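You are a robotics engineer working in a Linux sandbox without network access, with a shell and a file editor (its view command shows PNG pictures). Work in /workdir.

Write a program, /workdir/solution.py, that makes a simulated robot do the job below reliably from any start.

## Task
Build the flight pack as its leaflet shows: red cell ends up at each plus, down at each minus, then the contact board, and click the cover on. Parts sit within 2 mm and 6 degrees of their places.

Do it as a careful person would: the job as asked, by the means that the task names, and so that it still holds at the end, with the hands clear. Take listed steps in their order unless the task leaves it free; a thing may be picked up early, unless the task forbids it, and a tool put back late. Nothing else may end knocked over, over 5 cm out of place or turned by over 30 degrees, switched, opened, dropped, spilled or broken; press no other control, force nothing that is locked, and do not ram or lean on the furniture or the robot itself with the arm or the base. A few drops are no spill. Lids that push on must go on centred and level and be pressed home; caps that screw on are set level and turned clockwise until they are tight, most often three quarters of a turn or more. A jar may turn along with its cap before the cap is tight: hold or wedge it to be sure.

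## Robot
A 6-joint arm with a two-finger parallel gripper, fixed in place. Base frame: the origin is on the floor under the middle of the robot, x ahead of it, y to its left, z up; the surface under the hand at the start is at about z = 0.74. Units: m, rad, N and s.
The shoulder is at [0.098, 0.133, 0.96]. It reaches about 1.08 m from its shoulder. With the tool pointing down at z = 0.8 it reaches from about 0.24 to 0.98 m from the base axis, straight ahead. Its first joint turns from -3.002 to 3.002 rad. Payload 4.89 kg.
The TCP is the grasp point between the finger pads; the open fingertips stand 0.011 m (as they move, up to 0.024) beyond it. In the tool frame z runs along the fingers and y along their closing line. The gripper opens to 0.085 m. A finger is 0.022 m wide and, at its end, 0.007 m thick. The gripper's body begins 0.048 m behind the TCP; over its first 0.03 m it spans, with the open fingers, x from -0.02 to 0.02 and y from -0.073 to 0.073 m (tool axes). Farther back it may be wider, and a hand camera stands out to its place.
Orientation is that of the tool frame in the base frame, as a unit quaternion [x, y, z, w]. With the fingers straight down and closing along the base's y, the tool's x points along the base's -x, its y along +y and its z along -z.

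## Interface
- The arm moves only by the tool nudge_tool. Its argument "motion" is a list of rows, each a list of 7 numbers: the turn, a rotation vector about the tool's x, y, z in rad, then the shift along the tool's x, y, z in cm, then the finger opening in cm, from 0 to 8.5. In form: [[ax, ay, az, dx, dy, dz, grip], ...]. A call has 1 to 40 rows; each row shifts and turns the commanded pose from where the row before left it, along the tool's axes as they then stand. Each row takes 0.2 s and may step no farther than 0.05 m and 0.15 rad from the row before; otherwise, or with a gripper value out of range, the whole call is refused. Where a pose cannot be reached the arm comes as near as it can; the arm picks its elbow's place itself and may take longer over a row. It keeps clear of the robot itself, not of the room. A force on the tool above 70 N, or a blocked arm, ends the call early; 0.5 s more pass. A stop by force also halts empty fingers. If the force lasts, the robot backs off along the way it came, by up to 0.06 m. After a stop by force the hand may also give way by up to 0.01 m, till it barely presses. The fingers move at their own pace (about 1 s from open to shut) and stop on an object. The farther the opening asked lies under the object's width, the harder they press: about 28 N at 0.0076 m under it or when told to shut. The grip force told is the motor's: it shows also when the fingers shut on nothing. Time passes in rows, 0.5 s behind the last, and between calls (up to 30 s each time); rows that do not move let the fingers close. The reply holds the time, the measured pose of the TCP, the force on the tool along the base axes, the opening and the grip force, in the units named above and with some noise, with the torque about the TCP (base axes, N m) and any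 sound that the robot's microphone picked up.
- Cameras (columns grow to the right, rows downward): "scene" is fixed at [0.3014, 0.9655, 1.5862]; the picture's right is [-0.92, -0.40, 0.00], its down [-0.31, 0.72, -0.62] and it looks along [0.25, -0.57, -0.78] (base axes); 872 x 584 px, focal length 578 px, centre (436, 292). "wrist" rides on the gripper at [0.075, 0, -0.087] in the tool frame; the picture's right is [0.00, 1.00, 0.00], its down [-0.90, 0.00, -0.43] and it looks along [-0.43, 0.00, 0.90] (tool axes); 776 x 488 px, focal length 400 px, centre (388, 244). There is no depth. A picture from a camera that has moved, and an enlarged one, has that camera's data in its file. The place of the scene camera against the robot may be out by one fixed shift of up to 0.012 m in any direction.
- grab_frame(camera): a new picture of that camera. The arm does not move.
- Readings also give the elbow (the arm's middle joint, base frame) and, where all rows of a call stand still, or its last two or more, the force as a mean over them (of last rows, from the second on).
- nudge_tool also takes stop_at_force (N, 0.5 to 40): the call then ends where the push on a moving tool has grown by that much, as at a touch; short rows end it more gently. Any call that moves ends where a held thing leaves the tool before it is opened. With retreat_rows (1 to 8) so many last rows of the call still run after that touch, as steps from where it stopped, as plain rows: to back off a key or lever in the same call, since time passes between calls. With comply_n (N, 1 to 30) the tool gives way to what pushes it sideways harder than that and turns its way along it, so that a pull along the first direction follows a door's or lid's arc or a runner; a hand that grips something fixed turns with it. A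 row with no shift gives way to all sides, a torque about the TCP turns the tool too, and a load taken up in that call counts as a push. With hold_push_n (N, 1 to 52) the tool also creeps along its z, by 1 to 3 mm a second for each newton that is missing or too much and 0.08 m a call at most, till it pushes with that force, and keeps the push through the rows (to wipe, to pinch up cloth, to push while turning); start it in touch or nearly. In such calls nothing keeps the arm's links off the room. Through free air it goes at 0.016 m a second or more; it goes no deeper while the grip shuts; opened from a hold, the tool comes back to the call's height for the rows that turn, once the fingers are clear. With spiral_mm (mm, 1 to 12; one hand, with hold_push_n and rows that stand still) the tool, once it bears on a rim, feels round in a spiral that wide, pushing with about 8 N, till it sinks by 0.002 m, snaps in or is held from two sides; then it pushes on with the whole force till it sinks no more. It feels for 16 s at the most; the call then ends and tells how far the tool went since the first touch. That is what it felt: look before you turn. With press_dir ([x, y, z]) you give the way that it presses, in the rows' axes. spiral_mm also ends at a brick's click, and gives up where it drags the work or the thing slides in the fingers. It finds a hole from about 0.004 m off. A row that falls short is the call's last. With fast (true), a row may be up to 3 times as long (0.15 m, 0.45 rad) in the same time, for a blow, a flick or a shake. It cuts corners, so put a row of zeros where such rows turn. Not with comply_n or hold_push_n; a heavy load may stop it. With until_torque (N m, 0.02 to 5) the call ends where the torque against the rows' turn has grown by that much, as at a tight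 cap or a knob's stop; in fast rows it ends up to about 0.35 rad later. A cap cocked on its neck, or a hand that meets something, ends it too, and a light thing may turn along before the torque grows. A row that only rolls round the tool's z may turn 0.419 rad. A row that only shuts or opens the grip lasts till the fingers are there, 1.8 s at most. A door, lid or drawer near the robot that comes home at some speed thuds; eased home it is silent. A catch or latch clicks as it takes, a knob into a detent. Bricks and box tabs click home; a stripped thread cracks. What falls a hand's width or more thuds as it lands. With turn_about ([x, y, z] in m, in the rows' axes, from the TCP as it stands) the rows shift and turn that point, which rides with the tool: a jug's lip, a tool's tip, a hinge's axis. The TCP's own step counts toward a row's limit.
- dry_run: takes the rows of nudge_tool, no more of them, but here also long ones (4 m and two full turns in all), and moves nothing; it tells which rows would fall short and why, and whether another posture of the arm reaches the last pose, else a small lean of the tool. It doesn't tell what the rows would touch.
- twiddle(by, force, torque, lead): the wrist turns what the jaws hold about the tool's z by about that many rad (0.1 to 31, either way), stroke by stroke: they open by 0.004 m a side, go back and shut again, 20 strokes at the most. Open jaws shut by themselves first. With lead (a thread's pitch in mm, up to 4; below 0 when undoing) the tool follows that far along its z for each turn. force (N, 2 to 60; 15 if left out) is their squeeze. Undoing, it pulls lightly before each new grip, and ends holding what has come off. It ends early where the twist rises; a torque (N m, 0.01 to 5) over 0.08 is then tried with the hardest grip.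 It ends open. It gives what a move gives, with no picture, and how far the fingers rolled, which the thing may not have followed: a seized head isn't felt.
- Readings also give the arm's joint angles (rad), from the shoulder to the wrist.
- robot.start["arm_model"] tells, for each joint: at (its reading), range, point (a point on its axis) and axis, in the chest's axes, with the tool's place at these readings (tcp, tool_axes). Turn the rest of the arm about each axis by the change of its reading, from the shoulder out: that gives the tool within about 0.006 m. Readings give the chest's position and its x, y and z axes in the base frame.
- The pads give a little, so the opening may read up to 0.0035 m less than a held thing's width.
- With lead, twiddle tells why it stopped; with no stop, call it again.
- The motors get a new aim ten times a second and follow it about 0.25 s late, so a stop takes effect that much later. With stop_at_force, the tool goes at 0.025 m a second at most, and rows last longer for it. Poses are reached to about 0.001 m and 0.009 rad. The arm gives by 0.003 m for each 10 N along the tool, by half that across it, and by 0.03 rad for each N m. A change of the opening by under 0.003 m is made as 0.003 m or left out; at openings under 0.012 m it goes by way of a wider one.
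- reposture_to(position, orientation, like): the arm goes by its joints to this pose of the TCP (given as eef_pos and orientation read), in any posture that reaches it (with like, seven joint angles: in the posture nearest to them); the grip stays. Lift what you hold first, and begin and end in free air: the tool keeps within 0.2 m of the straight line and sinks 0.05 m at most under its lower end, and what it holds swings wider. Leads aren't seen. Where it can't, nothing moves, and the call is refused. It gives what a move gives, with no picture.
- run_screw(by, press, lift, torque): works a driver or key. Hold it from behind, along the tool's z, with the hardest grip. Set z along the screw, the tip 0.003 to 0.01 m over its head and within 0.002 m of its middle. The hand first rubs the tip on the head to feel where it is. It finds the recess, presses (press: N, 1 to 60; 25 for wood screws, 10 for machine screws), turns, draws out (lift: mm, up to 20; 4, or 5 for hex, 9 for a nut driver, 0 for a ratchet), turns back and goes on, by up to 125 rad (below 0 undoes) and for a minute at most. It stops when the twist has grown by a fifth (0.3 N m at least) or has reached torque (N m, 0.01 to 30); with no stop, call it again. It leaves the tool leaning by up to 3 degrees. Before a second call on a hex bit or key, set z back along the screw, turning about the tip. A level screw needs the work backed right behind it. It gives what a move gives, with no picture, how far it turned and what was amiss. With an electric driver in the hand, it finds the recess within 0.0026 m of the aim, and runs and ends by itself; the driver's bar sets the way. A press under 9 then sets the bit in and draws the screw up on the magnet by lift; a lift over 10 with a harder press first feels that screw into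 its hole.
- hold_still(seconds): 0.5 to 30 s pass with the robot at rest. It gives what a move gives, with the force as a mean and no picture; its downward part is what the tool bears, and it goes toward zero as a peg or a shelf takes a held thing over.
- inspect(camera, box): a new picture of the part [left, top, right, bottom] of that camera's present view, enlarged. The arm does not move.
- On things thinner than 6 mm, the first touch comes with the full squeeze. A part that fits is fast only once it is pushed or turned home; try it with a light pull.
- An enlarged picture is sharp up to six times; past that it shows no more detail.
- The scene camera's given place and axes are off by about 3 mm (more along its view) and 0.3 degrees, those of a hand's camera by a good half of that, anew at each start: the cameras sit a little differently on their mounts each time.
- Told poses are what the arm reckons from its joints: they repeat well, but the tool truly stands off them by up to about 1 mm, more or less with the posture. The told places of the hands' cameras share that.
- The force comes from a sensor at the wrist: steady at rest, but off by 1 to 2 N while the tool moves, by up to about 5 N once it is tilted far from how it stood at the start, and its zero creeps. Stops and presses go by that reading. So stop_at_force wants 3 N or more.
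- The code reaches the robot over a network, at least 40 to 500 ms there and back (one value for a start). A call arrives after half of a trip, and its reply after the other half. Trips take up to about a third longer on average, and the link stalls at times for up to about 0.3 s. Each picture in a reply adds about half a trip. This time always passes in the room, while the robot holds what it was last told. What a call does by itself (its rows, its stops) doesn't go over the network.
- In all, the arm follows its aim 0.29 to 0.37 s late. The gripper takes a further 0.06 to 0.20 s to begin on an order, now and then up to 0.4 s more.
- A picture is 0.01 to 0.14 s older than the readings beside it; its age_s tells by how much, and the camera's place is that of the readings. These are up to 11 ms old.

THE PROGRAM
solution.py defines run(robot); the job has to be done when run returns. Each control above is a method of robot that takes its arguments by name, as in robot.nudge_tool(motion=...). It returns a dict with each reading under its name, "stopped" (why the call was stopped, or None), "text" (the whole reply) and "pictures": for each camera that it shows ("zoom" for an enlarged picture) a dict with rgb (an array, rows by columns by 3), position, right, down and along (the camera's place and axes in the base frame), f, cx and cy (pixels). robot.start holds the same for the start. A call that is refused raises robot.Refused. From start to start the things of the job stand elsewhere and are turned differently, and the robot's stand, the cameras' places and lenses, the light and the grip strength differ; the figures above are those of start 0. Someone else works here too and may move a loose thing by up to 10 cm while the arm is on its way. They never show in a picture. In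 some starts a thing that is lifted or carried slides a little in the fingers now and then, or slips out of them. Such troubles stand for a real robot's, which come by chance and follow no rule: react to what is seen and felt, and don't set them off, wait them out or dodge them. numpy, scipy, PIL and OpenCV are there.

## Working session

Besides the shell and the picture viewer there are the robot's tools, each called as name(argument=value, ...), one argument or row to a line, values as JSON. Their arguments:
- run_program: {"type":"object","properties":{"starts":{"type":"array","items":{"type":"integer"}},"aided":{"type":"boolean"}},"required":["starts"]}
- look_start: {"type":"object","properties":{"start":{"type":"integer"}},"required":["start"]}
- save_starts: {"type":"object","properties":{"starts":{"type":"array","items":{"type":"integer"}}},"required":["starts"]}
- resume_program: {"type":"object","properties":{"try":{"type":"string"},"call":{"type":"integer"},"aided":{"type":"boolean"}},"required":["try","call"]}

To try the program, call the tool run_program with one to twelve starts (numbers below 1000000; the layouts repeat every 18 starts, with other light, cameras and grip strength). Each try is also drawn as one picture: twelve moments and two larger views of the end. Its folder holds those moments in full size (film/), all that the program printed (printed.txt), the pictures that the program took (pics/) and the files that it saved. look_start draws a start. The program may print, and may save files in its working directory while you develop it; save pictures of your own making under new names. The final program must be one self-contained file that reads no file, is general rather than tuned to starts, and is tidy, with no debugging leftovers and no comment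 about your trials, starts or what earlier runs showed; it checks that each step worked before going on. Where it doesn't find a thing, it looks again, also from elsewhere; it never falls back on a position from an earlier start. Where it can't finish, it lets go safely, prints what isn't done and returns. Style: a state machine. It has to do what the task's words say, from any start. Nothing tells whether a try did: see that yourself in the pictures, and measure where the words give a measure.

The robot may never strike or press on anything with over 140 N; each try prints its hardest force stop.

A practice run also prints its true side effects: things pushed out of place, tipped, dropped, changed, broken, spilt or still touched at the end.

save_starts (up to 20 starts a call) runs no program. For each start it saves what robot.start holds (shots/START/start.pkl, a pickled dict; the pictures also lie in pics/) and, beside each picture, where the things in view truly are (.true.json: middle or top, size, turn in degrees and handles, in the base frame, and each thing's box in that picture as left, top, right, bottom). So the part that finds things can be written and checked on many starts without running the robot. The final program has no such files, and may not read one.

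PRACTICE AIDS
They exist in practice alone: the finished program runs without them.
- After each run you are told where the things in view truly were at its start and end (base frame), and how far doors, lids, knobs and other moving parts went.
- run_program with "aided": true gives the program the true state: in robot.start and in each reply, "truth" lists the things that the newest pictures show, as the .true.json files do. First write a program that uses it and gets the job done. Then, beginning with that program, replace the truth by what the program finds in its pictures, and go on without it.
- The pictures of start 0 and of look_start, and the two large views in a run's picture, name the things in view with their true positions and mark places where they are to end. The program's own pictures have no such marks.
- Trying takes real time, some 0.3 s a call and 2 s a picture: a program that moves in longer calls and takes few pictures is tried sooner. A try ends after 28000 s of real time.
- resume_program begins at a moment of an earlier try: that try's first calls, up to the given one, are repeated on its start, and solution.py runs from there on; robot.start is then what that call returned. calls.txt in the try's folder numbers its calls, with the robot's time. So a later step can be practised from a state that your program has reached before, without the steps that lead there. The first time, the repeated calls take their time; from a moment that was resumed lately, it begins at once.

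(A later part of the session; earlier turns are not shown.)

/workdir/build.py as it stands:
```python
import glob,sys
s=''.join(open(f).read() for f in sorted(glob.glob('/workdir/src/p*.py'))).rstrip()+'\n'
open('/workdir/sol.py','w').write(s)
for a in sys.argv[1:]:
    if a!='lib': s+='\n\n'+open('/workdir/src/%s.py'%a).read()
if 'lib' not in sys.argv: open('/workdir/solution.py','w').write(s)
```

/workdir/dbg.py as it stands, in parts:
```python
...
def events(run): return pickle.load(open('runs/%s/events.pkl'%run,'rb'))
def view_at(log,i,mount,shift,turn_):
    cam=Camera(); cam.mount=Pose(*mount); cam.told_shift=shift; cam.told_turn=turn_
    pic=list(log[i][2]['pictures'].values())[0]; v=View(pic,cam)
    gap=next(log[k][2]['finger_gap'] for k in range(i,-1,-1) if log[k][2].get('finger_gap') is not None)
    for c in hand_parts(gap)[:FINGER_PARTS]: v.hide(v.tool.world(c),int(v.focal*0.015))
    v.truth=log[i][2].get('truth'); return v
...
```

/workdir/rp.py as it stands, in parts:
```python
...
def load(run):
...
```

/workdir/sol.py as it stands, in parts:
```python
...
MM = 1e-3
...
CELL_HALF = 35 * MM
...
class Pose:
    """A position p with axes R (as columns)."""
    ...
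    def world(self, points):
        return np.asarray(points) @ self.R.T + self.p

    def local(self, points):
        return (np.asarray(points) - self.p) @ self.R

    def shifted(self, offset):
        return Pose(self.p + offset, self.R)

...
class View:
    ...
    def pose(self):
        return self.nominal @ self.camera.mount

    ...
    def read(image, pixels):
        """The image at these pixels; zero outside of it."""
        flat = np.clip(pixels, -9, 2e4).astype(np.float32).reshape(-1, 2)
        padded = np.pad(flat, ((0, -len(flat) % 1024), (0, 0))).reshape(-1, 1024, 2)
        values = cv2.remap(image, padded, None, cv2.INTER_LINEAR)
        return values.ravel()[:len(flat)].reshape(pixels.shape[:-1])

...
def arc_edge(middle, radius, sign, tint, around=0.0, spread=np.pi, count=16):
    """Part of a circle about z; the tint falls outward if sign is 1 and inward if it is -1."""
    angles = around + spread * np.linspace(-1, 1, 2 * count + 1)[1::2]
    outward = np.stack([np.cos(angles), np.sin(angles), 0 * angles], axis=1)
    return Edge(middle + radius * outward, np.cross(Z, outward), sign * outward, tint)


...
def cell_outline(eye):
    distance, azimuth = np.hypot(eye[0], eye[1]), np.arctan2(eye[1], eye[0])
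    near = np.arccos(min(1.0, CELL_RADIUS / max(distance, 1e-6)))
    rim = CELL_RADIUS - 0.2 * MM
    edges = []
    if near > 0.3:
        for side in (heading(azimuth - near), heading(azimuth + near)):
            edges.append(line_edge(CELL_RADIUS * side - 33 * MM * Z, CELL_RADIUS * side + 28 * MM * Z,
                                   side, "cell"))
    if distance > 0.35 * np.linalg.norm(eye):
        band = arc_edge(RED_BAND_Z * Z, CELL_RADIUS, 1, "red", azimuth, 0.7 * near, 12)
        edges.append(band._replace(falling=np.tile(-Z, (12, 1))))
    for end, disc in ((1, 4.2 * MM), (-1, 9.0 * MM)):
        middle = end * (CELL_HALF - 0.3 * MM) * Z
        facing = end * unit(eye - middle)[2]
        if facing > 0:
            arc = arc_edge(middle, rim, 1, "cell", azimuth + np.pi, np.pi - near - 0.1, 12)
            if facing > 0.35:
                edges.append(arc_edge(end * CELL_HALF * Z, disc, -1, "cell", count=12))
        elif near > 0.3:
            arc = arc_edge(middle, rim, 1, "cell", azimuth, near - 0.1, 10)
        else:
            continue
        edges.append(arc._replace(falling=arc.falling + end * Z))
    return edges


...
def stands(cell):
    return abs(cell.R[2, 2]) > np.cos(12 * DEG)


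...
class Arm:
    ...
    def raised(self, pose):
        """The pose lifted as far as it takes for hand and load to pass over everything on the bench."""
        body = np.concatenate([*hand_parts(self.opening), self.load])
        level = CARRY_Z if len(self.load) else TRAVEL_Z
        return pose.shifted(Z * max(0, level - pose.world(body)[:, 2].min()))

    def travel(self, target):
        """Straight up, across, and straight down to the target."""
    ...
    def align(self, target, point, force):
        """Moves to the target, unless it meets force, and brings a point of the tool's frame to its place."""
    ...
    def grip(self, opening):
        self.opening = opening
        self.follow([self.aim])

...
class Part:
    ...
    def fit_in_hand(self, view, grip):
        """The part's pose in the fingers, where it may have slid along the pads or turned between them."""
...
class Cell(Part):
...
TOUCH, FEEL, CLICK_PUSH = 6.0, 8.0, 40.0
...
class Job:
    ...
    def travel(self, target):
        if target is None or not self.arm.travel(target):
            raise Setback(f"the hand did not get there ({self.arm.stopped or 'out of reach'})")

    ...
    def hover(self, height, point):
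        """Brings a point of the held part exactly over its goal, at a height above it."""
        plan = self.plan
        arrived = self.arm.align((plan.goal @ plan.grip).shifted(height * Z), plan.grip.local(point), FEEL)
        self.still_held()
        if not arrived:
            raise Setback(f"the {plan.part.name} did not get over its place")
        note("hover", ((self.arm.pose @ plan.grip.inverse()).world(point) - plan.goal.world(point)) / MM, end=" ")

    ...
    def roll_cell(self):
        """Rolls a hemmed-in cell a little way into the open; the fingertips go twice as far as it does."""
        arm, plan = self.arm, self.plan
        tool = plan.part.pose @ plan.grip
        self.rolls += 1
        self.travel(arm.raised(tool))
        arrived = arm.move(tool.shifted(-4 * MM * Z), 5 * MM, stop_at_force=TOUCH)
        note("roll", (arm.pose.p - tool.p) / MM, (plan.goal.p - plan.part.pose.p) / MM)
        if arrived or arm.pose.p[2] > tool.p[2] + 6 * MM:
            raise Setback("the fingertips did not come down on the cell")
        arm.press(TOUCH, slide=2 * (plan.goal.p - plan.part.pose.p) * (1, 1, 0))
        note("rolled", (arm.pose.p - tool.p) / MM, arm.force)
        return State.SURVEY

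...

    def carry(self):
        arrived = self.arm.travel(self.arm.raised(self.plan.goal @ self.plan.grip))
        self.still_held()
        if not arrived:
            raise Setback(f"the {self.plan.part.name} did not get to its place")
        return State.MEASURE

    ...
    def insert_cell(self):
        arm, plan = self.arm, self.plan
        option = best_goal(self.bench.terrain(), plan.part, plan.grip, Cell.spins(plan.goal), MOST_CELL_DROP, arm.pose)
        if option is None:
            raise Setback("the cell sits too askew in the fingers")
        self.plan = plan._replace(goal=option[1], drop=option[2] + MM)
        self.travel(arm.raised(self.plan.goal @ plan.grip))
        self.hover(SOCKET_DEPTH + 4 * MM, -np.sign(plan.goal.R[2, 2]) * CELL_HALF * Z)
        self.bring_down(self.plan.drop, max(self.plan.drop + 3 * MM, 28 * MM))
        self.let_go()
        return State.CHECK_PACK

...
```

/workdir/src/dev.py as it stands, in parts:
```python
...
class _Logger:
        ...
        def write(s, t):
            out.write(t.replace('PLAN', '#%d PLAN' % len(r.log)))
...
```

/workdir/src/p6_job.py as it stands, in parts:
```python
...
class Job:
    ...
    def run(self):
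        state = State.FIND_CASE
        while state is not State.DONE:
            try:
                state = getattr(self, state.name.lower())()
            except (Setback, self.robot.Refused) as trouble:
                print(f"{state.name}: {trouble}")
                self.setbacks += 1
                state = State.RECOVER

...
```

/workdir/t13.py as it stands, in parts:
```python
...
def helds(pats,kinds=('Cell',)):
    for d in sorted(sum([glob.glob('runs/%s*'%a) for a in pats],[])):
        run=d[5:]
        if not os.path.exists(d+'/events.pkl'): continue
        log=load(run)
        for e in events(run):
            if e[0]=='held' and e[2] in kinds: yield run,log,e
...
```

```bash
cd /workdir && cut -c1-200 runs/023_start110/notes.txt | head -24; python3 chk.py 023
```

```text
survey 4 0 True True
#18 PLAN INSERT_CELL 8  [0.664 0.144 0.782] [-0. -0. -1.] 0.0 0.0 [ 0.  0. -1.]
  close 0.75 [ 0.14  -0.53  -0.114] <err [-0.1 -0.   0.9] tilt 180.0 180> grip 20.8 [-0.6  1.3  0.7]
<err [ 0.4 -0.1  0.6] tilt 179.9 180>   held 0.795 [-0.022 -0.065  0.211] [-0.143  0.035  0.   ] hover [-0.4 -0.1 50. ] lowered 1.2 1.0 [-0.1  1.1 -0.4]
case [696.6 410.5] 9
#31 PLAN SET_DOWN 8  [0.684 0.374 0.779] [-0. -0. -1.] 3.4 0.0 [ 0.     0.5   -0.866]
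  close 0.833 [-0.013  0.053  0.116] <err [0.3 0.8 0.1] tilt 180.0 180> grip 20.8 [0.4 1.3 0.3]
<err [-0.1  0.8 -1. ] tilt 90.2 90>   held 0.804 [0.013 0.377 0.628] [-0.103 -0.039 -0.017] set down 0.262 [0.7 1.6 0.2]
case [696.6 410.3] 8
#43 PLAN INSERT_CELL 8  [0.562 0.24  0.775] [0. 0. 1.] 0.0 0.0 [ 0.  0. -1.]
  close 0.773 [ 0.318 -0.307  0.006] <err [ 0.2  0.7 -0.1] tilt 0.0 0> grip 20.8 [0.  1.5 0.8]
<err [ 0.4  0.8 -0.3] tilt 0.3 1>   held 0.922 [-0.051 -0.425 -0.115] [-0.165 -0.202 -0.002] hover [-0.1  0.3 50.3] lowered 1.8 1.0 [-0.3  1.2  0. ]
case [696.6 410.4] 9
#57 PLAN INSERT_CELL 9  [0.57  0.746 0.775] [0. 0. 1.] 0.638 0.023 [ 0.     0.208 -0.978]
  close 0.946 [-0.  -1.  -0.1] <err [0.3 0.  0. ] tilt 0.0 0> grip 20.8 [-0.5  1.4  0.8]
<err [-0.1  0.3 -0.8] tilt 0.5 0>   held 0.712 [ 0.492 -0.02  -0.617] [-0.213  0.045 -0.112] hover [-0.1  0.2 49.9] lowered 24.7 24.7 [-0.1  1.9 -0.2]
case [696.5 410.4] 10
#70 PLAN INSERT_CELL 10  [0.61  0.143 0.781] [-0. -0. -1.] 0.0 0.0 [ 0.  0. -1.]
  close 0.75 [ 0.014  0.054 -0.113] <err [-0.   0.3 -0. ] tilt 180.0 180> grip 20.8 [-0.9  1.3  0.3]
<err [-0.3  1.2 -0.6] tilt 179.7 180>   held 0.795 [0.085 0.416 0.561] [ 0.234  0.071 -0.   ] hover [-0.2 -0.3 49.2] lowered 1.8 1.0 [-0.5  1.7 -0.2]
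case [696.4 410.4] 11
#83 PLAN INSERT_CELL 11  [0.558 0.068 0.75 ] [-0.5    0.866  0.   ] 4.1 0.029 [-0.354  0.612 -0.707]
  close 0.906 [2.3 1.7 0. ] <err [ 0.2 -0.  -0.5] tilt 90.0 90> grip 20.8 [ 0.1  1.8 -0.3]
<err [ 0.2  1.5 -0.4] tilt 179.1 179>   held 0.739 [1.5 0.  0.4] [-0.218  0.79  -0.05 ] hover [ 0.1  0.4 49.6] lowered 28.8 28.4 [ 0.1  2.6 -0.2]
023_start110 ++--++--++-- ([-1.0, 0.0, 40.0], -90.0, 0) ([0.0, 0.0, 25.0], -90.0, 0) maxerr [0.8 1.5 2.8] held 0.712 close 0.75 spir 0 surveys 1 The pack is built.
```

```bash
cd /workdir && python3 - <<'E'
def sub(f,a,b):
    s=open(f).read(); assert s.count(a)==1,(f,a,s.count(a)); open(f,'w').write(s.replace(a,b))
sub('src/p6_job.py','except (Setback, self.robot.Refused) as trouble:','except (Setback, self.robot.Refused, ValueError, cv2.error) as trouble:')
E
python3 build.py dev
```

```text
(no output)
```

run_program(
  starts=[112,113,114,115,116,117,118,2001,2002,2003,2004,2005],
  aided=true,
)

```text
start 112: the program ran to its end; ended at 519 s after 251 calls; force stops 0; side effects: none; picture: runs/024_start112/film.png
truly, at the start (base frame, m): purple lithium cell middle [0.514, 0.472, 0.775], turned -28.0 degrees; purple lithium cell middle [0.546, 0.202, 0.775], turned -135.0 degrees; purple lithium cell middle [0.572, 0.48, 0.781], turned 0.0 degrees; purple lithium cell middle [0.571, 0.426, 0.781], turned 0.0 degrees; purple lithium cell middle [0.749, 0.578, 0.775], turned -145.0 degrees; purple lithium cell middle [0.626, 0.479, 0.781], turned 0.0 degrees; purple lithium cell middle [0.65, 0.159, 0.781], turned 5.0 degrees; purple lithium cell middle [0.704, 0.165, 0.781], turned 5.0 degrees; purple lithium cell middle [0.778, 0.504, 0.775], turned -146.0 degrees; purple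 lithium cell middle [0.686, 0.124, 0.781], turned 136.0 degrees; purple lithium cell middle [0.66, 0.052, 0.781], turned 5.0 degrees; purple lithium cell middle [0.714, 0.057, 0.781], turned 5.0 degrees; green contact board middle [0.885, 0.339, 0.764], turned -92.0 degrees; pack cover middle [0.808, 0.145, 0.767], turned -92.0 degrees; cell case middle [0.697, 0.31, 0.782], turned -90.0 degrees; green cell stand middle [0.682, 0.108, 0.752], turned -85.0 degrees
truly, at the end (base frame, m): pack cover middle [0.697, 0.31, 0.807], turned -90.0 degrees; cell case middle [0.697, 0.31, 0.782], turned -90.0 degrees; contact board rest middle [0.864, 0.381, 0.748], turned -69.0 degrees; green cell stand middle [0.682, 0.108, 0.752], turned -85.0 degrees; white cell stand middle [0.599, 0.48, 0.752], turned -90.0 degrees; flight pack leaflet middle [1.031, 0.215, 0.873], turned -91.0 degrees; green signal plug middle [0.861, -0.038, 0.746], turned -90.0 degrees; green signal lead middle [0.752, -0.06, 0.743]
   [180 nudge_tool] stopped in row 6: the held thing left the tool; the commanded pose is now the measured one | None
CARRY: the cell is not in the fingers
   [226 nudge_tool] stopped in row 10: it sank and bears again, or is held from two sides; the commanded pose is now the measured one | None
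SPIRAL -0.393 stopped in row 10: it sank and bears again, or is held from two sides; the commanded pose is now the measured one
   [247 nudge_tool] None | snap
The pack is built.

start 113: the program ran to its end; ended at 723 s after 324 calls; force stops 0; side effects: none; picture: runs/024_start113/film.png
truly, at the start (base frame, m): purple lithium cell middle [0.523, 0.741, 0.75], turned -159.0 degrees; purple lithium cell middle [0.5, 0.193, 0.775], turned 98.0 degrees; purple lithium cell middle [0.53, 0.624, 0.781], turned -19.0 degrees; purple lithium cell middle [0.513, 0.573, 0.781], turned -19.0 degrees; purple lithium cell middle [0.544, 0.756, 0.775], turned 3.0 degrees; purple lithium cell middle [0.66, 0.717, 0.775], turned -172.0 degrees; purple lithium cell middle [0.56, 0.251, 0.781], turned 0.0 degrees; purple lithium cell middle [0.614, 0.251, 0.781], turned 0.0 degrees; purple lithium cell middle [0.679, 0.591, 0.775], turned -23.0 degrees; purple lithium cell middle [0.67, 0.155, 0.775], turned 2.0 degrees; purple lithium cell middle [0.56, 0.143, 0.781], turned 0.0 degrees; purple lithium cell middle [0.614, 0.143, 0.781], turned 0.0 degrees; green contact board middle [0.772, 0.581, 0.764], turned 81.0 degrees; pack cover middle [0.749, 0.366, 0.767], turned 75.0 degrees
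truly, at the end (base frame, m): pack cover middle [0.648, 0.41, 0.807], turned -90.0 degrees; cell case middle [0.648, 0.41, 0.782], turned -90.0 degrees; contact board rest middle [0.75, 0.57, 0.748], turned -95.0 degrees; green cell stand middle [0.587, 0.197, 0.752], turned -90.0 degrees; white cell stand middle [0.556, 0.616, 0.752], turned -109.0 degrees; flight pack leaflet middle [0.981, 0.422, 0.873], turned -82.0 degrees; green signal lead middle [0.702, 0.04, 0.743]; green signal plug middle [0.811, 0.062, 0.746], turned -90.0 degrees
   [98 nudge_tool] stopped in row 5: the held thing left the tool; the commanded pose is now the measured one | None
CARRY: the cell is not in the fingers
   [211 nudge_tool] stopped in row 7: the held thing left the tool; the commanded pose is now the measured one | None
CARRY: the cell is not in the fingers
   [320 nudge_tool] None | snap
The pack is built.

start 114: the program ran to its end; ended at 470 s after 229 calls; force stops 0; side effects: none; picture: runs/024_start114/film.png
truly, at the start (base frame, m): purple lithium cell middle [0.589, 0.704, 0.775], turned 96.0 degrees; purple lithium cell middle [0.499, 0.323, 0.775], turned 95.0 degrees; purple lithium cell middle [0.501, 0.511, 0.781], turned -7.0 degrees; purple lithium cell middle [0.494, 0.457, 0.781], turned -7.0 degrees; purple lithium cell middle [0.768, 0.674, 0.775], turned -35.0 degrees; purple lithium cell middle [0.622, 0.648, 0.775], turned 28.0 degrees; purple lithium cell middle [0.55, 0.225, 0.781], turned 3.0 degrees; purple lithium cell middle [0.604, 0.228, 0.781], turned 3.0 degrees; purple lithium cell middle [0.617, 0.588, 0.775], turned -158.0 degrees; purple lithium cell middle [0.705, 0.14, 0.775], turned 11.0 degrees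; purple lithium cell middle [0.555, 0.117, 0.781], turned 3.0 degrees; purple lithium cell middle [0.609, 0.12, 0.781], turned 3.0 degrees; green contact board middle [0.811, 0.492, 0.761], turned -91.0 degrees; pack cover middle [0.782, 0.288, 0.767], turned -79.0 degrees; green cell stand middle [0.579, 0.173, 0.752], turned -87.0 degrees; yellow signal lead middle [0.702, -0.05, 0.743]
truly, at the end (base frame, m): pack cover middle [0.648, 0.41, 0.807], turned -90.0 degrees; cell case middle [0.648, 0.41, 0.782], turned -90.0 degrees; contact board rest middle [0.77, 0.502, 0.748], turned -79.0 degrees; white cell stand middle [0.527, 0.507, 0.752], turned -97.0 degrees; green cell stand middle [0.579, 0.173, 0.752], turned -87.0 degrees; flight pack leaflet middle [0.993, 0.449, 0.873], turned -79.0 degrees; green signal plug middle [0.811, 0.062, 0.746], turned -90.0 degrees; green signal lead middle [0.702, 0.04, 0.743]
   [225 nudge_tool] None | snap
The pack is built.

start 115: the program ran to its end; ended at 543 s after 259 calls; force stops 0; side effects: none; picture: runs/024_start115/film.png
truly, at the start (base frame, m): purple lithium cell middle [0.658, 0.644, 0.751], turned -71.0 degrees; purple lithium cell middle [0.558, 0.034, 0.775], turned 125.0 degrees; purple lithium cell middle [0.47, 0.562, 0.781], turned 10.0 degrees; purple lithium cell middle [0.48, 0.508, 0.781], turned 10.0 degrees; purple lithium cell middle [0.644, 0.609, 0.775], turned 3.0 degrees; purple lithium cell middle [0.573, 0.626, 0.75], turned -89.0 degrees; purple lithium cell middle [0.469, 0.275, 0.781], turned 2.0 degrees; purple lithium cell middle [0.523, 0.277, 0.781], turned 2.0 degrees; purple lithium cell middle [0.601, 0.52, 0.775], turned 148.0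 degrees; purple lithium cell middle [0.525, 0.223, 0.781], turned 2.0 degrees; purple lithium cell middle [0.473, 0.167, 0.781], turned 2.0 degrees; purple lithium cell middle [0.527, 0.169, 0.781], turned 2.0 degrees; green contact board middle [0.707, 0.438, 0.764], turned 84.0 degrees; pack cover middle [0.697, 0.202, 0.767], turned -87.0 degrees; green signal lead middle [0.652, -0.01, 0.743]; yellow signal lead middle [0.652, -0.1, 0.743]
truly, at the end (base frame, m): pack cover middle [0.598, 0.36, 0.807], turned -90.0 degrees; cell case middle [0.598, 0.36, 0.782], turned -90.0 degrees; contact board rest middle [0.678, 0.482, 0.748], turned -88.0 degrees; green cell stand middle [0.498, 0.222, 0.752], turned -88.0 degrees; flight pack leaflet middle [0.881, 0.471, 0.873], turned -91.0 degrees; white cell stand middle [0.497, 0.566, 0.752], turned -80.0 degrees; green signal plug middle [0.761, 0.012, 0.746], turned -90.0 degrees; green signal lead middle [0.652, -0.01, 0.743]
   [255 nudge_tool] None | snap
The pack is built.

start 116: the program ran to its end; ended at 853 s after 350 calls; force stops 0; side effects: none; picture: runs/024_start116/film.png
truly, at the start (base frame, m): purple lithium cell middle [0.432, 0.607, 0.775], turned 43.0 degrees; purple lithium cell middle [0.379, 0.019, 0.775], turned -136.0 degrees; purple lithium cell middle [0.417, 0.447, 0.781], turned 15.0 degrees; purple lithium cell middle [0.43, 0.395, 0.781], turned 15.0 degrees; purple lithium cell middle [0.689, 0.509, 0.775], turned 140.0 degrees; purple lithium cell middle [0.586, 0.486, 0.775], turned 153.0 degrees; purple lithium cell middle [0.46, 0.101, 0.781], turned 0.0 degrees; purple lithium cell middle [0.514, 0.101, 0.781], turned 0.0 degrees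; purple lithium cell middle [0.547, 0.381, 0.775], turned -31.0 degrees; purple lithium cell middle [0.573, 0.085, 0.775], turned -153.0 degrees; purple lithium cell middle [0.46, -0.007, 0.781], turned 0.0 degrees; purple lithium cell middle [0.514, -0.007, 0.781], turned 0.0 degrees; green contact board middle [0.651, 0.382, 0.764], turned 83.0 degrees; pack cover middle [0.65, 0.081, 0.767], turned -81.0 degrees; cell case middle [0.547, 0.26, 0.782], turned -90.0 degrees; green cell stand middle [0.487, 0.047, 0.752], turned -90.0 degrees
truly, at the end (base frame, m): pack cover middle [0.547, 0.26, 0.807], turned -90.0 degrees; cell case middle [0.547, 0.26, 0.782], turned -90.0 degrees; contact board rest middle [0.677, 0.374, 0.748], turned -93.0 degrees; green cell stand middle [0.487, 0.047, 0.752], turned -90.0 degrees; white cell stand middle [0.443, 0.454, 0.752], turned -75.0 degrees; flight pack leaflet middle [0.895, 0.265, 0.873], turned -79.0 degrees; green signal lead middle [0.602, -0.11, 0.743]; green signal plug middle [0.711, -0.088, 0.746], turned -90.0 degrees
   [102 nudge_tool] stopped in row 6: the held thing left the tool; the commanded pose is now the measured one | None
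CARRY: the cell is not in the fingers
   [127 nudge_tool] stopped in row 5: the held thing left the tool; the commanded pose is now the measured one | None
CARRY: the cell is not in the fingers
   [211 nudge_tool] stopped in row 13: the held thing left the tool; the commanded pose is now the measured one | thud
CARRY: the cell is not in the fingers
   [238 nudge_tool] stopped in row 7: the held thing left the tool; the commanded pose is now the measured one | thud
CARRY: the cell is not in the fingers
   [346 nudge_tool] None | snap
The pack is built.

start 117: the program ran to its end; ended at 507 s after 245 calls; force stops 0; side effects: none; picture: runs/024_start117/film.png
truly, at the start (base frame, m): purple lithium cell middle [0.485, 0.575, 0.775], turned -123.0 degrees; purple lithium cell middle [0.485, 0.172, 0.775], turned 118.0 degrees; purple lithium cell middle [0.559, 0.623, 0.781], turned -1.0 degrees; purple lithium cell middle [0.558, 0.569, 0.781], turned -1.0 degrees; purple lithium cell middle [0.673, 0.665, 0.75], turned -92.0 degrees; purple lithium cell middle [0.73, 0.619, 0.775], turned 153.0 degrees; purple lithium cell middle [0.622, 0.247, 0.781], turned -31.0 degrees; purple lithium cell middle [0.668, 0.219, 0.781], turned -31.0 degrees; purple lithium cell middle [0.532, 0.415, 0.775], turned -33.0 degrees; purple lithium cell middle [0.64, 0.173, 0.781], turned -31.0 degrees; purple lithium cell middle [0.566, 0.155, 0.781], turned -31.0 degrees; purple lithium cell middle [0.612, 0.127, 0.781], turned -31.0 degrees; green contact board middle [0.813, 0.474, 0.764], turned -74.0 degrees; pack cover middle [0.803, 0.263, 0.767], turned -73.0 degrees; green cell stand middle [0.617, 0.187, 0.752], turned -121.0 degrees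; green signal lead middle [0.702, 0.04, 0.743]
truly, at the end (base frame, m): pack cover middle [0.647, 0.41, 0.807], turned -90.0 degrees; cell case middle [0.647, 0.41, 0.782], turned -90.0 degrees; contact board rest middle [0.787, 0.435, 0.748], turned -87.0 degrees; white cell stand middle [0.586, 0.622, 0.752], turned -91.0 degrees; green cell stand middle [0.617, 0.187, 0.752], turned -121.0 degrees; flight pack leaflet middle [0.989, 0.46, 0.873], turned -88.0 degrees; green signal plug middle [0.811, 0.062, 0.746], turned -90.0 degrees; green signal lead middle [0.702, 0.04, 0.743]
   [241 nudge_tool] None | snap
The pack is built.

start 118: the program ran to its end; ended at 607 s after 290 calls; force stops 0; side effects: none; picture: runs/024_start118/film.png
truly, at the start (base frame, m): purple lithium cell middle [0.627, 0.516, 0.775], turned -30.0 degrees; purple lithium cell middle [0.51, 0.064, 0.781], turned -4.0 degrees; purple lithium cell middle [0.51, 0.504, 0.781], turned -3.0 degrees; purple lithium cell middle [0.508, 0.45, 0.781], turned -3.0 degrees; purple lithium cell middle [0.717, 0.621, 0.775], turned 144.0 degrees; purple lithium cell middle [0.685, 0.446, 0.775], turned -154.0 degrees; purple lithium cell middle [0.514, 0.118, 0.781], turned -4.0 degrees; purple lithium cell middle [0.568, 0.115, 0.781], turned -4.0 degrees; purple lithium cell middle [0.621, 0.458, 0.75], turned -94.0 degrees; purple lithium cell middle [0.569, 0.188, 0.775], turned -35.0 degrees; purple lithium cell middle [0.507, 0.01, 0.781], turned -4.0 degrees; purple lithium cell middle [0.561, 0.007, 0.781], turned -4.0 degrees; green contact board middle [0.786, 0.447, 0.764], turned -82.0 degrees; pack cover middle [0.738, 0.208, 0.767], turned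 79.0 degrees
truly, at the end (base frame, m): pack cover middle [0.648, 0.31, 0.807], turned -90.0 degrees; cell case middle [0.648, 0.31, 0.782], turned -90.0 degrees; contact board rest middle [0.786, 0.447, 0.748], turned -82.0 degrees; white cell stand middle [0.537, 0.503, 0.752], turned -93.0 degrees; flight pack leaflet middle [0.969, 0.198, 0.873], turned -85.0 degrees; green cell stand middle [0.537, 0.063, 0.752], turned -94.0 degrees; green signal lead middle [0.702, -0.06, 0.743]; green signal plug middle [0.811, -0.038, 0.746], turned -90.0 degrees
LOOK_CLOSELY: something has come to stand near the cell
LOOK_CLOSELY: something has come to stand near the contact board
   [286 nudge_tool] None | snap
The pack is built.

start 2001: the program ran to its end; ended at 522 s after 223 calls; force stops 0; side effects: none; picture: runs/024_start2001/film.png
truly, at the start (base frame, m): purple lithium cell middle [0.526, 0.642, 0.781], turned 88.0 degrees; purple lithium cell middle [0.487, 0.205, 0.775], turned 128.0 degrees; purple lithium cell middle [0.505, 0.561, 0.781], turned 13.0 degrees; purple lithium cell middle [0.517, 0.509, 0.781], turned 13.0 degrees; purple lithium cell middle [0.587, 0.683, 0.775], turned 67.0 degrees; purple lithium cell middle [0.696, 0.624, 0.775], turned 95.0 degrees; purple lithium cell middle [0.569, 0.162, 0.781], turned -3.0 degrees; purple lithium cell middle [0.623, 0.159, 0.781], turned -3.0 degrees; purple lithium cell middle [0.583, 0.543, 0.781], turned 163.0 degrees; purple lithium cell middle [0.621, 0.105, 0.781], turned -3.0 degrees; purple lithium cell middle [0.564, 0.054, 0.781], turned -3.0 degrees; purple lithium cell middle [0.618, 0.051, 0.781], turned -3.0 degrees; green contact board middle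 [0.77, 0.485, 0.764], turned -87.0 degrees; pack cover middle [0.742, 0.18, 0.767], turned -95.0 degrees; green cell stand middle [0.594, 0.107, 0.752], turned -93.0 degrees; cell case middle [0.647, 0.36, 0.782], turned -90.0 degrees
truly, at the end (base frame, m): pack cover middle [0.648, 0.36, 0.807], turned -90.0 degrees; cell case middle [0.648, 0.36, 0.782], turned -90.0 degrees; contact board rest middle [0.77, 0.485, 0.748], turned -87.0 degrees; flight pack leaflet middle [0.97, 0.283, 0.873], turned -106.0 degrees; white cell stand middle [0.532, 0.567, 0.752], turned -77.0 degrees; green cell stand middle [0.594, 0.107, 0.752], turned -93.0 degrees; green signal plug middle [0.811, 0.012, 0.746], turned -90.0 degrees; green signal lead middle [0.702, -0.01, 0.743]
   [219 nudge_tool] None | snap
The pack is built.

start 2002: the program ran to its end; ended at 487 s after 233 calls; force stops 0; side effects: none; picture: runs/024_start2002/film.png
truly, at the start (base frame, m): purple lithium cell middle [0.514, 0.472, 0.775], turned -28.0 degrees; purple lithium cell middle [0.546, 0.202, 0.775], turned -135.0 degrees; purple lithium cell middle [0.572, 0.48, 0.781], turned 0.0 degrees; purple lithium cell middle [0.571, 0.426, 0.781], turned 0.0 degrees; purple lithium cell middle [0.749, 0.578, 0.775], turned -145.0 degrees; purple lithium cell middle [0.626, 0.479, 0.781], turned 0.0 degrees; purple lithium cell middle [0.65, 0.159, 0.781], turned 5.0 degrees; purple lithium cell middle [0.704, 0.165, 0.781], turned 5.0 degrees; purple lithium cell middle [0.778, 0.504, 0.775], turned -146.0 degrees; purple lithium cell middle [0.686, 0.124, 0.781], turned 136.0 degrees; purple lithium cell middle [0.66, 0.052, 0.781], turned 5.0 degrees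; purple lithium cell middle [0.714, 0.057, 0.781], turned 5.0 degrees; green contact board middle [0.885, 0.339, 0.764], turned -92.0 degrees; pack cover middle [0.808, 0.145, 0.767], turned -92.0 degrees; white cell stand middle [0.599, 0.48, 0.752], turned -90.0 degrees
truly, at the end (base frame, m): pack cover middle [0.698, 0.31, 0.807], turned -90.0 degrees; cell case middle [0.698, 0.31, 0.782], turned -90.0 degrees; contact board rest middle [0.864, 0.381, 0.748], turned -69.0 degrees; green cell stand middle [0.682, 0.108, 0.752], turned -85.0 degrees; white cell stand middle [0.599, 0.48, 0.752], turned -90.0 degrees; flight pack leaflet middle [1.031, 0.215, 0.873], turned -91.0 degrees; green signal plug middle [0.861, -0.038, 0.746], turned -90.0 degrees; green signal lead middle [0.752, -0.06, 0.743]
   [229 nudge_tool] None | snap
The pack is built.

start 2003: the program ran to its end; ended at 774 s after 337 calls; force stops 0; side effects: none; picture: runs/024_start2003/film.png
truly, at the start (base frame, m): purple lithium cell middle [0.523, 0.741, 0.75], turned -159.0 degrees; purple lithium cell middle [0.5, 0.193, 0.775], turned 98.0 degrees; purple lithium cell middle [0.53, 0.624, 0.781], turned -19.0 degrees; purple lithium cell middle [0.513, 0.573, 0.781], turned -19.0 degrees; purple lithium cell middle [0.544, 0.756, 0.775], turned 3.0 degrees; purple lithium cell middle [0.66, 0.717, 0.775], turned -172.0 degrees; purple lithium cell middle [0.56, 0.251, 0.781], turned 0.0 degrees; purple lithium cell middle [0.614, 0.251, 0.781], turned 0.0 degrees; purple lithium cell middle [0.679, 0.591, 0.775], turned -23.0 degrees; purple lithium cell middle [0.67, 0.155, 0.775], turned 2.0 degrees; purple lithium cell middle [0.56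, 0.143, 0.781], turned 0.0 degrees; purple lithium cell middle [0.614, 0.143, 0.781], turned 0.0 degrees; green contact board middle [0.772, 0.581, 0.764], turned 81.0 degrees; pack cover middle [0.749, 0.366, 0.767], turned 75.0 degrees; green cell stand middle [0.587, 0.197, 0.752], turned -90.0 degrees; green signal lead middle [0.702, 0.04, 0.743]
truly, at the end (base frame, m): pack cover middle [0.648, 0.41, 0.807], turned -90.0 degrees; cell case middle [0.648, 0.41, 0.782], turned -90.0 degrees; contact board rest middle [0.75, 0.57, 0.748], turned -95.0 degrees; green cell stand middle [0.587, 0.197, 0.752], turned -90.0 degrees; white cell stand middle [0.556, 0.616, 0.752], turned -109.0 degrees; flight pack leaflet middle [0.981, 0.422, 0.873], turned -82.0 degrees; green signal plug middle [0.811, 0.062, 0.746], turned -90.0 degrees; green signal lead middle [0.702, 0.04, 0.743]
   [113 nudge_tool] stopped in row 5: the held thing left the tool; the commanded pose is now the measured one | None
CARRY: the cell is not in the fingers
GRASP: the cell is not in the fingers
   [237 nudge_tool] stopped in row 6: the held thing left the tool; the commanded pose is now the measured one | None
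CARRY: the cell is not in the fingers
   [333 nudge_tool] None | snap
The pack is built.

start 2004: the program ran to its end; ended at 452 s after 220 calls; force stops 0; side effects: none; picture: runs/024_start2004/film.png
truly, at the start (base frame, m): purple lithium cell middle [0.589, 0.704, 0.775], turned 96.0 degrees; purple lithium cell middle [0.499, 0.323, 0.775], turned 95.0 degrees; purple lithium cell middle [0.501, 0.511, 0.781], turned -7.0 degrees; purple lithium cell middle [0.494, 0.457, 0.781], turned -7.0 degrees; purple lithium cell middle [0.768, 0.674, 0.775], turned -35.0 degrees; purple lithium cell middle [0.622, 0.648, 0.775], turned 28.0 degrees; purple lithium cell middle [0.55, 0.225, 0.781], turned 3.0 degrees; purple lithium cell middle [0.604, 0.228, 0.781], turned 3.0 degrees; purple lithium cell middle [0.617, 0.588, 0.775], turned -158.0 degrees; purple lithium cell middle [0.705, 0.14, 0.775], turned 11.0 degrees; purple lithium cell middle [0.555, 0.117, 0.781], turned 3.0 degrees; purple lithium cell middle [0.609, 0.12, 0.781], turned 3.0 degrees; green contact board middle [0.811, 0.492, 0.761], turned -91.0 degrees; pack cover middle [0.782, 0.288, 0.767], turned -79.0 degrees; green cell stand middle [0.579, 0.173, 0.752], turned -87.0 degrees; green signal lead middle [0.702, 0.04, 0.743]
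truly, at the end (base frame, m): pack cover middle [0.647, 0.41, 0.807], turned -90.0 degrees; cell case middle [0.647, 0.41, 0.782], turned -90.0 degrees; contact board rest middle [0.77, 0.502, 0.748], turned -79.0 degrees; white cell stand middle [0.527, 0.507, 0.752], turned -97.0 degrees; green cell stand middle [0.579, 0.173, 0.752], turned -87.0 degrees; flight pack leaflet middle [0.993, 0.449, 0.873], turned -79.0 degrees; green signal plug middle [0.811, 0.062, 0.746], turned -90.0 degrees; green signal lead middle [0.702, 0.04, 0.743]
   [216 nudge_tool] None | snap
The pack is built.

start 2005: the program ran to its end; ended at 537 s after 253 calls; force stops 0; side effects: none; picture: runs/024_start2005/film.png
truly, at the start (base frame, m): purple lithium cell middle [0.658, 0.644, 0.751], turned -71.0 degrees; purple lithium cell middle [0.558, 0.034, 0.775], turned 125.0 degrees; purple lithium cell middle [0.47, 0.562, 0.781], turned 10.0 degrees; purple lithium cell middle [0.48, 0.508, 0.781], turned 10.0 degrees; purple lithium cell middle [0.644, 0.609, 0.775], turned 3.0 degrees; purple lithium cell middle [0.573, 0.626, 0.75], turned -89.0 degrees; purple lithium cell middle [0.469, 0.275, 0.781], turned 2.0 degrees; purple lithium cell middle [0.523, 0.277, 0.781], turned 2.0 degrees; purple lithium cell middle [0.601, 0.52, 0.775], turned 148.0 degrees; purple lithium cell middle [0.525, 0.223, 0.781], turned 2.0 degrees; purple lithium cell middle [0.473, 0.167, 0.781], turned 2.0 degrees; purple lithium cell middle [0.527, 0.169, 0.781], turned 2.0 degrees; green contact board middle [0.707, 0.438, 0.764], turned 84.0 degrees; pack cover middle [0.697, 0.202, 0.767], turned -87.0 degrees; white cell stand middle [0.497, 0.566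, 0.752], turned -80.0 degrees; cell case middle [0.597, 0.36, 0.782], turned -90.0 degrees
truly, at the end (base frame, m): pack cover middle [0.597, 0.36, 0.807], turned -90.0 degrees; cell case middle [0.597, 0.36, 0.782], turned -90.0 degrees; contact board rest middle [0.678, 0.482, 0.748], turned -88.0 degrees; green cell stand middle [0.498, 0.222, 0.752], turned -88.0 degrees; flight pack leaflet middle [0.881, 0.471, 0.873], turned -91.0 degrees; white cell stand middle [0.497, 0.566, 0.752], turned -80.0 degrees; green signal plug middle [0.761, 0.012, 0.746], turned -90.0 degrees; green signal lead middle [0.652, -0.01, 0.743]
   [249 nudge_tool] None | snap
The pack is built.
```

```bash
cd /workdir && python3 chk.py 024
```

```text
024_start112 ++--++--++-- ([0.0, 0.0, 40.0], -90.0, 0) ([0.0, 0.0, 25.0], -90.0, 0) maxerr [0.9 1.4 3.1] held 0.556 close 0.708 spir 1 surveys 2 The pack is built.
024_start113 ++--++--++-- ([-1.0, -1.0, 40.0], -90.0, 0) ([0.0, 0.0, 25.0], -90.0, 0) maxerr [0.7 1.2 2.1] held 0.643 close 0.646 spir 0 surveys 3 The pack is built.
024_start114 ++--++--++-- ([0.0, 0.0, 40.0], -90.0, 0) ([0.0, 0.0, 25.0], -90.0, 0) maxerr [0.8 0.8 2. ] held 0.6 close 0.688 spir 0 surveys 1 The pack is built.
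024_start115 ++--++--++-- ([0.0, 1.0, 40.0], -90.0, 0) ([0.0, 0.0, 25.0], -90.0, 0) maxerr [0.9 2.1 2.4] held 0.705 close 0.646 spir 0 surveys 1 The pack is built.
024_start116 ++--++--++-- ([0.0, -1.0, 40.0], -90.0, 0) ([0.0, 0.0, 25.0], -90.0, 0) maxerr [0.7 1.4 2.3] held 0.712 close 0.688 spir 0 surveys 5 The pack is built.
024_start117 ++--++--++-- ([0.0, 0.0, 40.0], -90.0, 0) ([0.0, 0.0, 25.0], -90.0, 0) maxerr [1.2 1.  2.7] held 0.717 close 0.604 spir 0 surveys 1 The pack is built.
024_start118 ++--++--++-- ([-1.0, 0.0, 40.0], -90.0, 0) ([0.0, -1.0, 26.0], -90.0, 0) maxerr [0.9 1.3 3. ] held 0.682 close 0.705 spir 0 surveys 3 The pack is built.
024_start2001 ++--++--++-- ([-1.0, -1.0, 40.0], -90.0, 0) ([0.0, 0.0, 25.0], -90.0, 0) maxerr [1.3 2.1 2.2] held 0.49 close 0.688 spir 0 surveys 1 The pack is built.
024_start2002 ++--++--++-- ([0.0, -1.0, 40.0], -90.0, 0) ([0.0, 0.0, 25.0], -90.0, 0) maxerr [0.8 1.1 1.9] held 0.711 close 0.688 spir 0 surveys 1 The pack is built.
024_start2003 ++--++--++-- ([0.0, 0.0, 40.0], -90.0, 0) ([0.0, 0.0, 25.0], -90.0, 0) maxerr [0.9 1.1 2.4] held 0.7 close 0.708 spir 0 surveys 4 The pack is built.
024_start2004 ++--++--++-- ([1.0, 0.0, 40.0], -90.0, 0) ([0.0, 0.0, 25.0], -90.0, 0) maxerr [1.5 1.3 1.8] held 0.679 close 0.708 spir 0 surveys 1 The pack is built.
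024_start2005 ++--++--++-- ([0.0, 0.0, 40.0], -90.0, 0) ([0.0, 0.0, 25.0], -90.0, 0) maxerr [1.  2.2 2.6] held 0.659 close 0.708 spir 0 surveys 1 The pack is built.
```

```bash
cd /workdir && grep -B2 -A1 SPIRAL runs/024_start112/notes.txt | cut -c1-220; echo; grep -h -B2 -E "held 0\.[45]" runs/0{19,24}*/notes.txt | grep -E "PLAN|held" | cut -c1-190 | head -30; cat t13.py | head -30
```

```text
   [226 nudge_tool] stopped in row 10: it sank and bears again, or is held from two sides; the commanded pose is now the measured one | None
SPIRAL -0.393 stopped in row 10: it sank and bears again, or is held from two sides; the commanded pose is now the measured one
contact board 0.95 [-0.432 -0.977 -0.565] [ 0.969 -0.298 -0.443]

#147 PLAN INSERT_CELL 9  [0.711 0.699 0.775] [0. 0. 1.] 1.1 0.023 [ 0.089  0.33  -0.94 ]
<err [-0.2 -0.  -0.7] tilt 0.2 1>   held 0.558 [ 0.1  1.1 -0.1] [-0.017 -0.19   0.095] hover [ 0.1  0.3 49.5] lowered 22.5 22.3 [0.8 3.4 0.4]
#147 PLAN INSERT_CELL 9  [0.626 0.74  0.776] [0. 0. 1.] 0.651 0.023 [ 0.054  0.201 -0.978]
<err [ 0.7 -1.3 -0.2] tilt 0.6 0>   held 0.538 [-0.6  0.5 -1. ] [0.017 0.387 0.107] hover [ 0.  -0.1 49.9] lowered 24.7 24.3 [-0.4  0.4 -0.5]
#125 PLAN INSERT_CELL 4  [0.748 0.574 0.776] [0. 0. 1.] 0.287 0.0 [ 0.     0.208 -0.978]
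<err [ 0.   1.5 -0.3] tilt 0.5 0>   held 0.577 [ 0.3  0.9 -3.9] [-0.342  0.014 -0.056] hover [-0.4 -0.  49.9] lowered 0.751 1.0 [ 0.   0.  -1.4]
#149 PLAN INSERT_CELL 9  [0.748 0.58  0.776] [0. 0. 1.] 0.638 0.023 [ 0.     0.208 -0.978]
<err [ 0.1 -0.1  0.3] tilt 0.3 1>   held 0.556 [ 0.274 -0.482 -0.29 ] [ 0.257  0.034 -0.06 ] hover [ 0.1 -0.2 50.7] lowered 23.6 23.3 [-0.3  0.4 -0.3]
#136 PLAN INSERT_CELL 8  [0.585 0.684 0.776] [0. 0. 1.] 0.001 0.0 [ 0.  0. -1.]
<err [-0.3  0.2  0.5] tilt 0.6 1>   held 0.49 [ 0.008 -0.15   0.115] [-0.384  0.136 -0.002] hover [ 0.2  0.  49.4] lowered 1.8 1.0 [-2.3  1.3  0.7]
from dbg import *
import os
def helds(pats,kinds=('Cell',)):
    for d in sorted(sum([glob.glob('runs/%s*'%a) for a in pats],[])):
        run=d[5:]
        if not os.path.exists(d+'/events.pkl'): continue
        log=load(run)
        for e in events(run):
            if e[0]=='held' and e[2] in kinds: yield run,log,e
if __name__=='__main__':
    L=sorted(helds(sys.argv[1:]),key=lambda x:x[2][5])
    ims=[];seen={}
    for run,log,e in L:
        if seen.get(run,0)>=2: continue
        seen[run]=seen.get(run,0)+1
        v=view_at(log,e[1],*e[6:]); print(run,e[1],round(e[5],2),v.rgb.shape,round(v.focal))
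        im=overlay(v,[(cell_outline,Pose(*e[4]))],1,1); ims.append(cv2.resize(im,None,fx=480/im.shape[0],fy=480/im.shape[0]))
        if len(ims)==8: break
    sheet(ims,4,1)
```

```bash
cd /workdir && python3 t13.py 019_start10[123] 024_start2001 024_start112 024_start114
```

```text
024_start2001 142 0.49 (488, 776, 3) 695
019_start102 153 0.54 (488, 776, 3) 642
024_start112 155 0.56 (488, 776, 3) 651
019_start101 153 0.56 (488, 776, 3) 620
019_start103 131 0.58 (488, 776, 3) 647
024_start114 141 0.6 (488, 776, 3) 700
024_start112 141 0.63 (488, 776, 3) 700
024_start114 155 0.63 (488, 776, 3) 624
```

View /workdir/tmp/a.png

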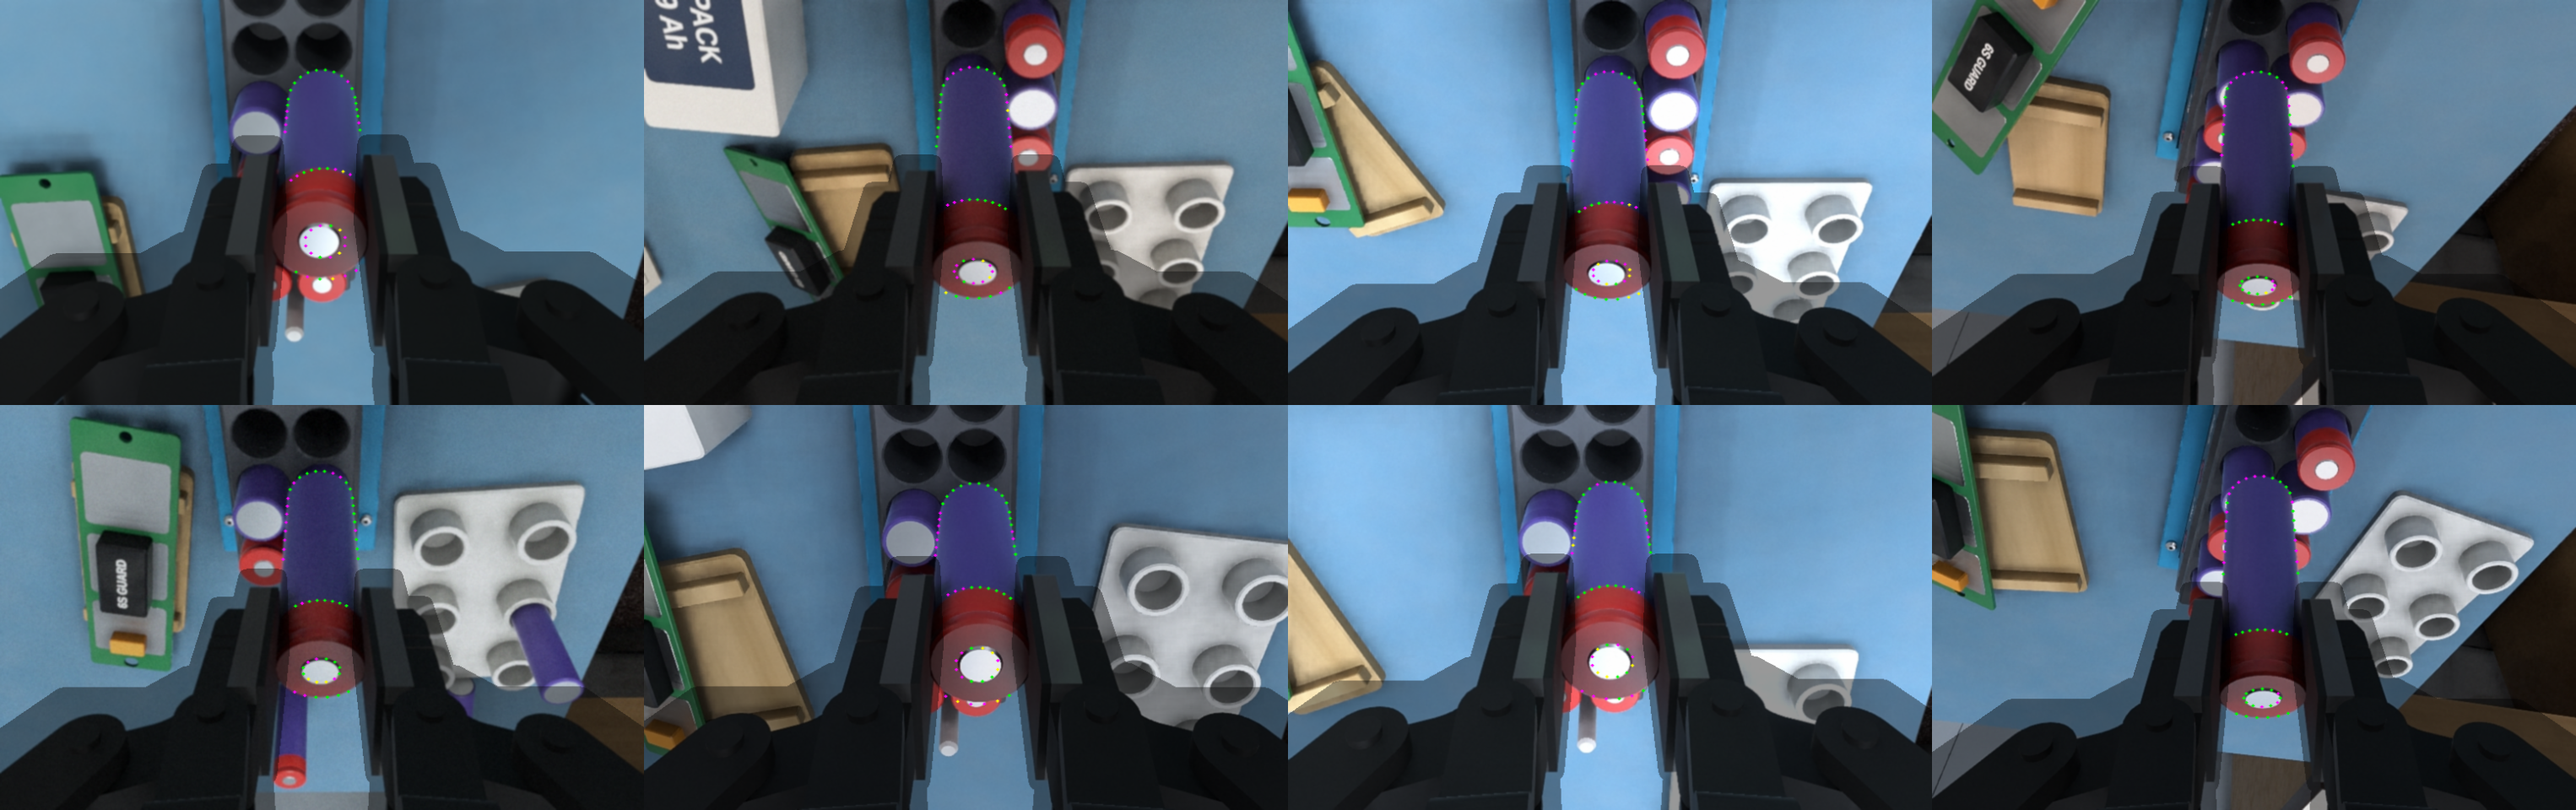

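```bash
cd /workdir && cat > t19.py <<'E'
"""in-hand fits and surveys of logged runs against truth, with the present sol.py"""
from dbg import *
from t13 import helds
import sys,io,contextlib,multiprocessing as mp
def one(run):
    H=[];S=[]
    for _,log,e in helds([run]):
        v=view_at(log,e[1],*e[6:]); f=Cell(Pose()).fit_in_hand(v,Pose(*e[3]))
        t=min((t for t in v.truth if 'lithium' in t['name']),key=lambda t:np.linalg.norm(f.pose.p-t['centre']))
        H.append((f.support,*np.abs(f.pose.p-t['centre'])/MM,np.linalg.norm(f.pose.p-e[4][0])/MM))
    log=load(run)
    for k,e in enumerate([e for e in events(run) if e[0]=='survey']):
        if len(e[4])==12: continue
        with contextlib.redirect_stdout(io.StringIO()) as o: job,views=world(run,k)
        truth=[t for v in views for t in v.truth if 'lithium' in t['name']]
        cells=[p.pose for p in job.bench.loose if isinstance(p,Cell)]; err=[0];pol=0
        for c in cells:
            t=min(truth,key=lambda t:np.linalg.norm(c.p-t['centre'])); err.append(np.linalg.norm(c.p-t['centre'])/MM)
            pol+=stands(c) and (c.R[2,2]>0)!=(t['tilt']<90)
        S.append((run,k,len(cells)+len(job.bench.seated),round(max(err),1),int(pol),'more' in o.getvalue()))
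    return H,S
if __name__=='__main__':
    runs=[d[5:] for a in sys.argv[1:] for d in sorted(glob.glob('runs/%s*'%a))]
    R=mp.Pool(2).map(one,runs); H=np.array(sum((r[0] for r in R),[])); S=sum((r[1] for r in R),[])
    print(len(H),'support',np.round(np.sort(H[:,0])[:8],2),round(H[:,0].mean(),3),'rms',np.round(np.sqrt((np.minimum(H[:,1:4],3)**2).mean(0)),2),'largest',np.round(np.sort(H[:,1:3].max(1))[-4:],1),'vs logged',np.round(np.sort(H[:,4])[-4:],1))
    print(len(S),'surveys; odd:',[s for s in S if s[2]!=12 or s[3]>4 or s[4] or s[5]])
E
export OMP_NUM_THREADS=1 OPENBLAS_NUM_THREADS=1
python3 t19.py 019 024
python3 - <<'E'
def sub(f,a,b):
    s=open(f).read(); assert s.count(a)==1,(f,a,s.count(a)); open(f,'w').write(s.replace(a,b))
V='src/p2_vision.py'; J='src/p6_job.py'
sub(V,'for end, disc in ((1, 4.2 * MM), (-1, 9.0 * MM)):','for end, terminal, tint in ((1, 4.2 * MM, "red"), (-1, 9.0 * MM, "cell")):')
sub(V,'arc_edge(end * CELL_HALF * Z, disc, -1, "cell", count=12)','arc_edge(end * CELL_HALF * Z, terminal, -1, tint, count=12)')
sub(J,'''    def carry(self):
        arrived = self.arm.travel(self.arm.raised(self.plan.goal @ self.plan.grip))
''','''    def carry(self):
        """Takes the part over its place; at a second try beside it, to see it before another background."""
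        target = (self.plan.goal @ self.plan.grip).shifted(-70 * MM * self.retried * X)
        arrived = self.arm.travel(self.arm.raised(target))
''')
sub(J,'''        self.travel(arm.raised(self.plan.goal @ plan.grip))
        self.hover(''','''        self.hover(''')
sub(J,'''        plan = self.plan
        arrived = self.arm.align((plan.goal @ plan.grip).shifted(height * Z), plan.grip.local(point), FEEL)
''','''        arm, plan = self.arm, self.plan
        tool = plan.goal @ plan.grip
        arrived = arm.travel(arm.raised(tool)) and arm.align(tool.shifted(height * Z), plan.grip.local(point), FEEL)
''')
E
python3 build.py dev; python3 t19.py 019 024; python3 t18.py 019 024
```

```text
313 support [0.16 0.49 0.54 0.56 0.56 0.58 0.6  0.63] 0.831 rms [0.45 0.79 0.63] largest [2.1 2.1 2.2 3. ] vs logged [0. 0. 0. 0.]
46 surveys; odd: [('024_start2004', 0, 13, np.float64(283.1), 0, False)]
Still running in the background as job /tmp/bash_jobs.1000/e36abc189686 (pid 5005).
```

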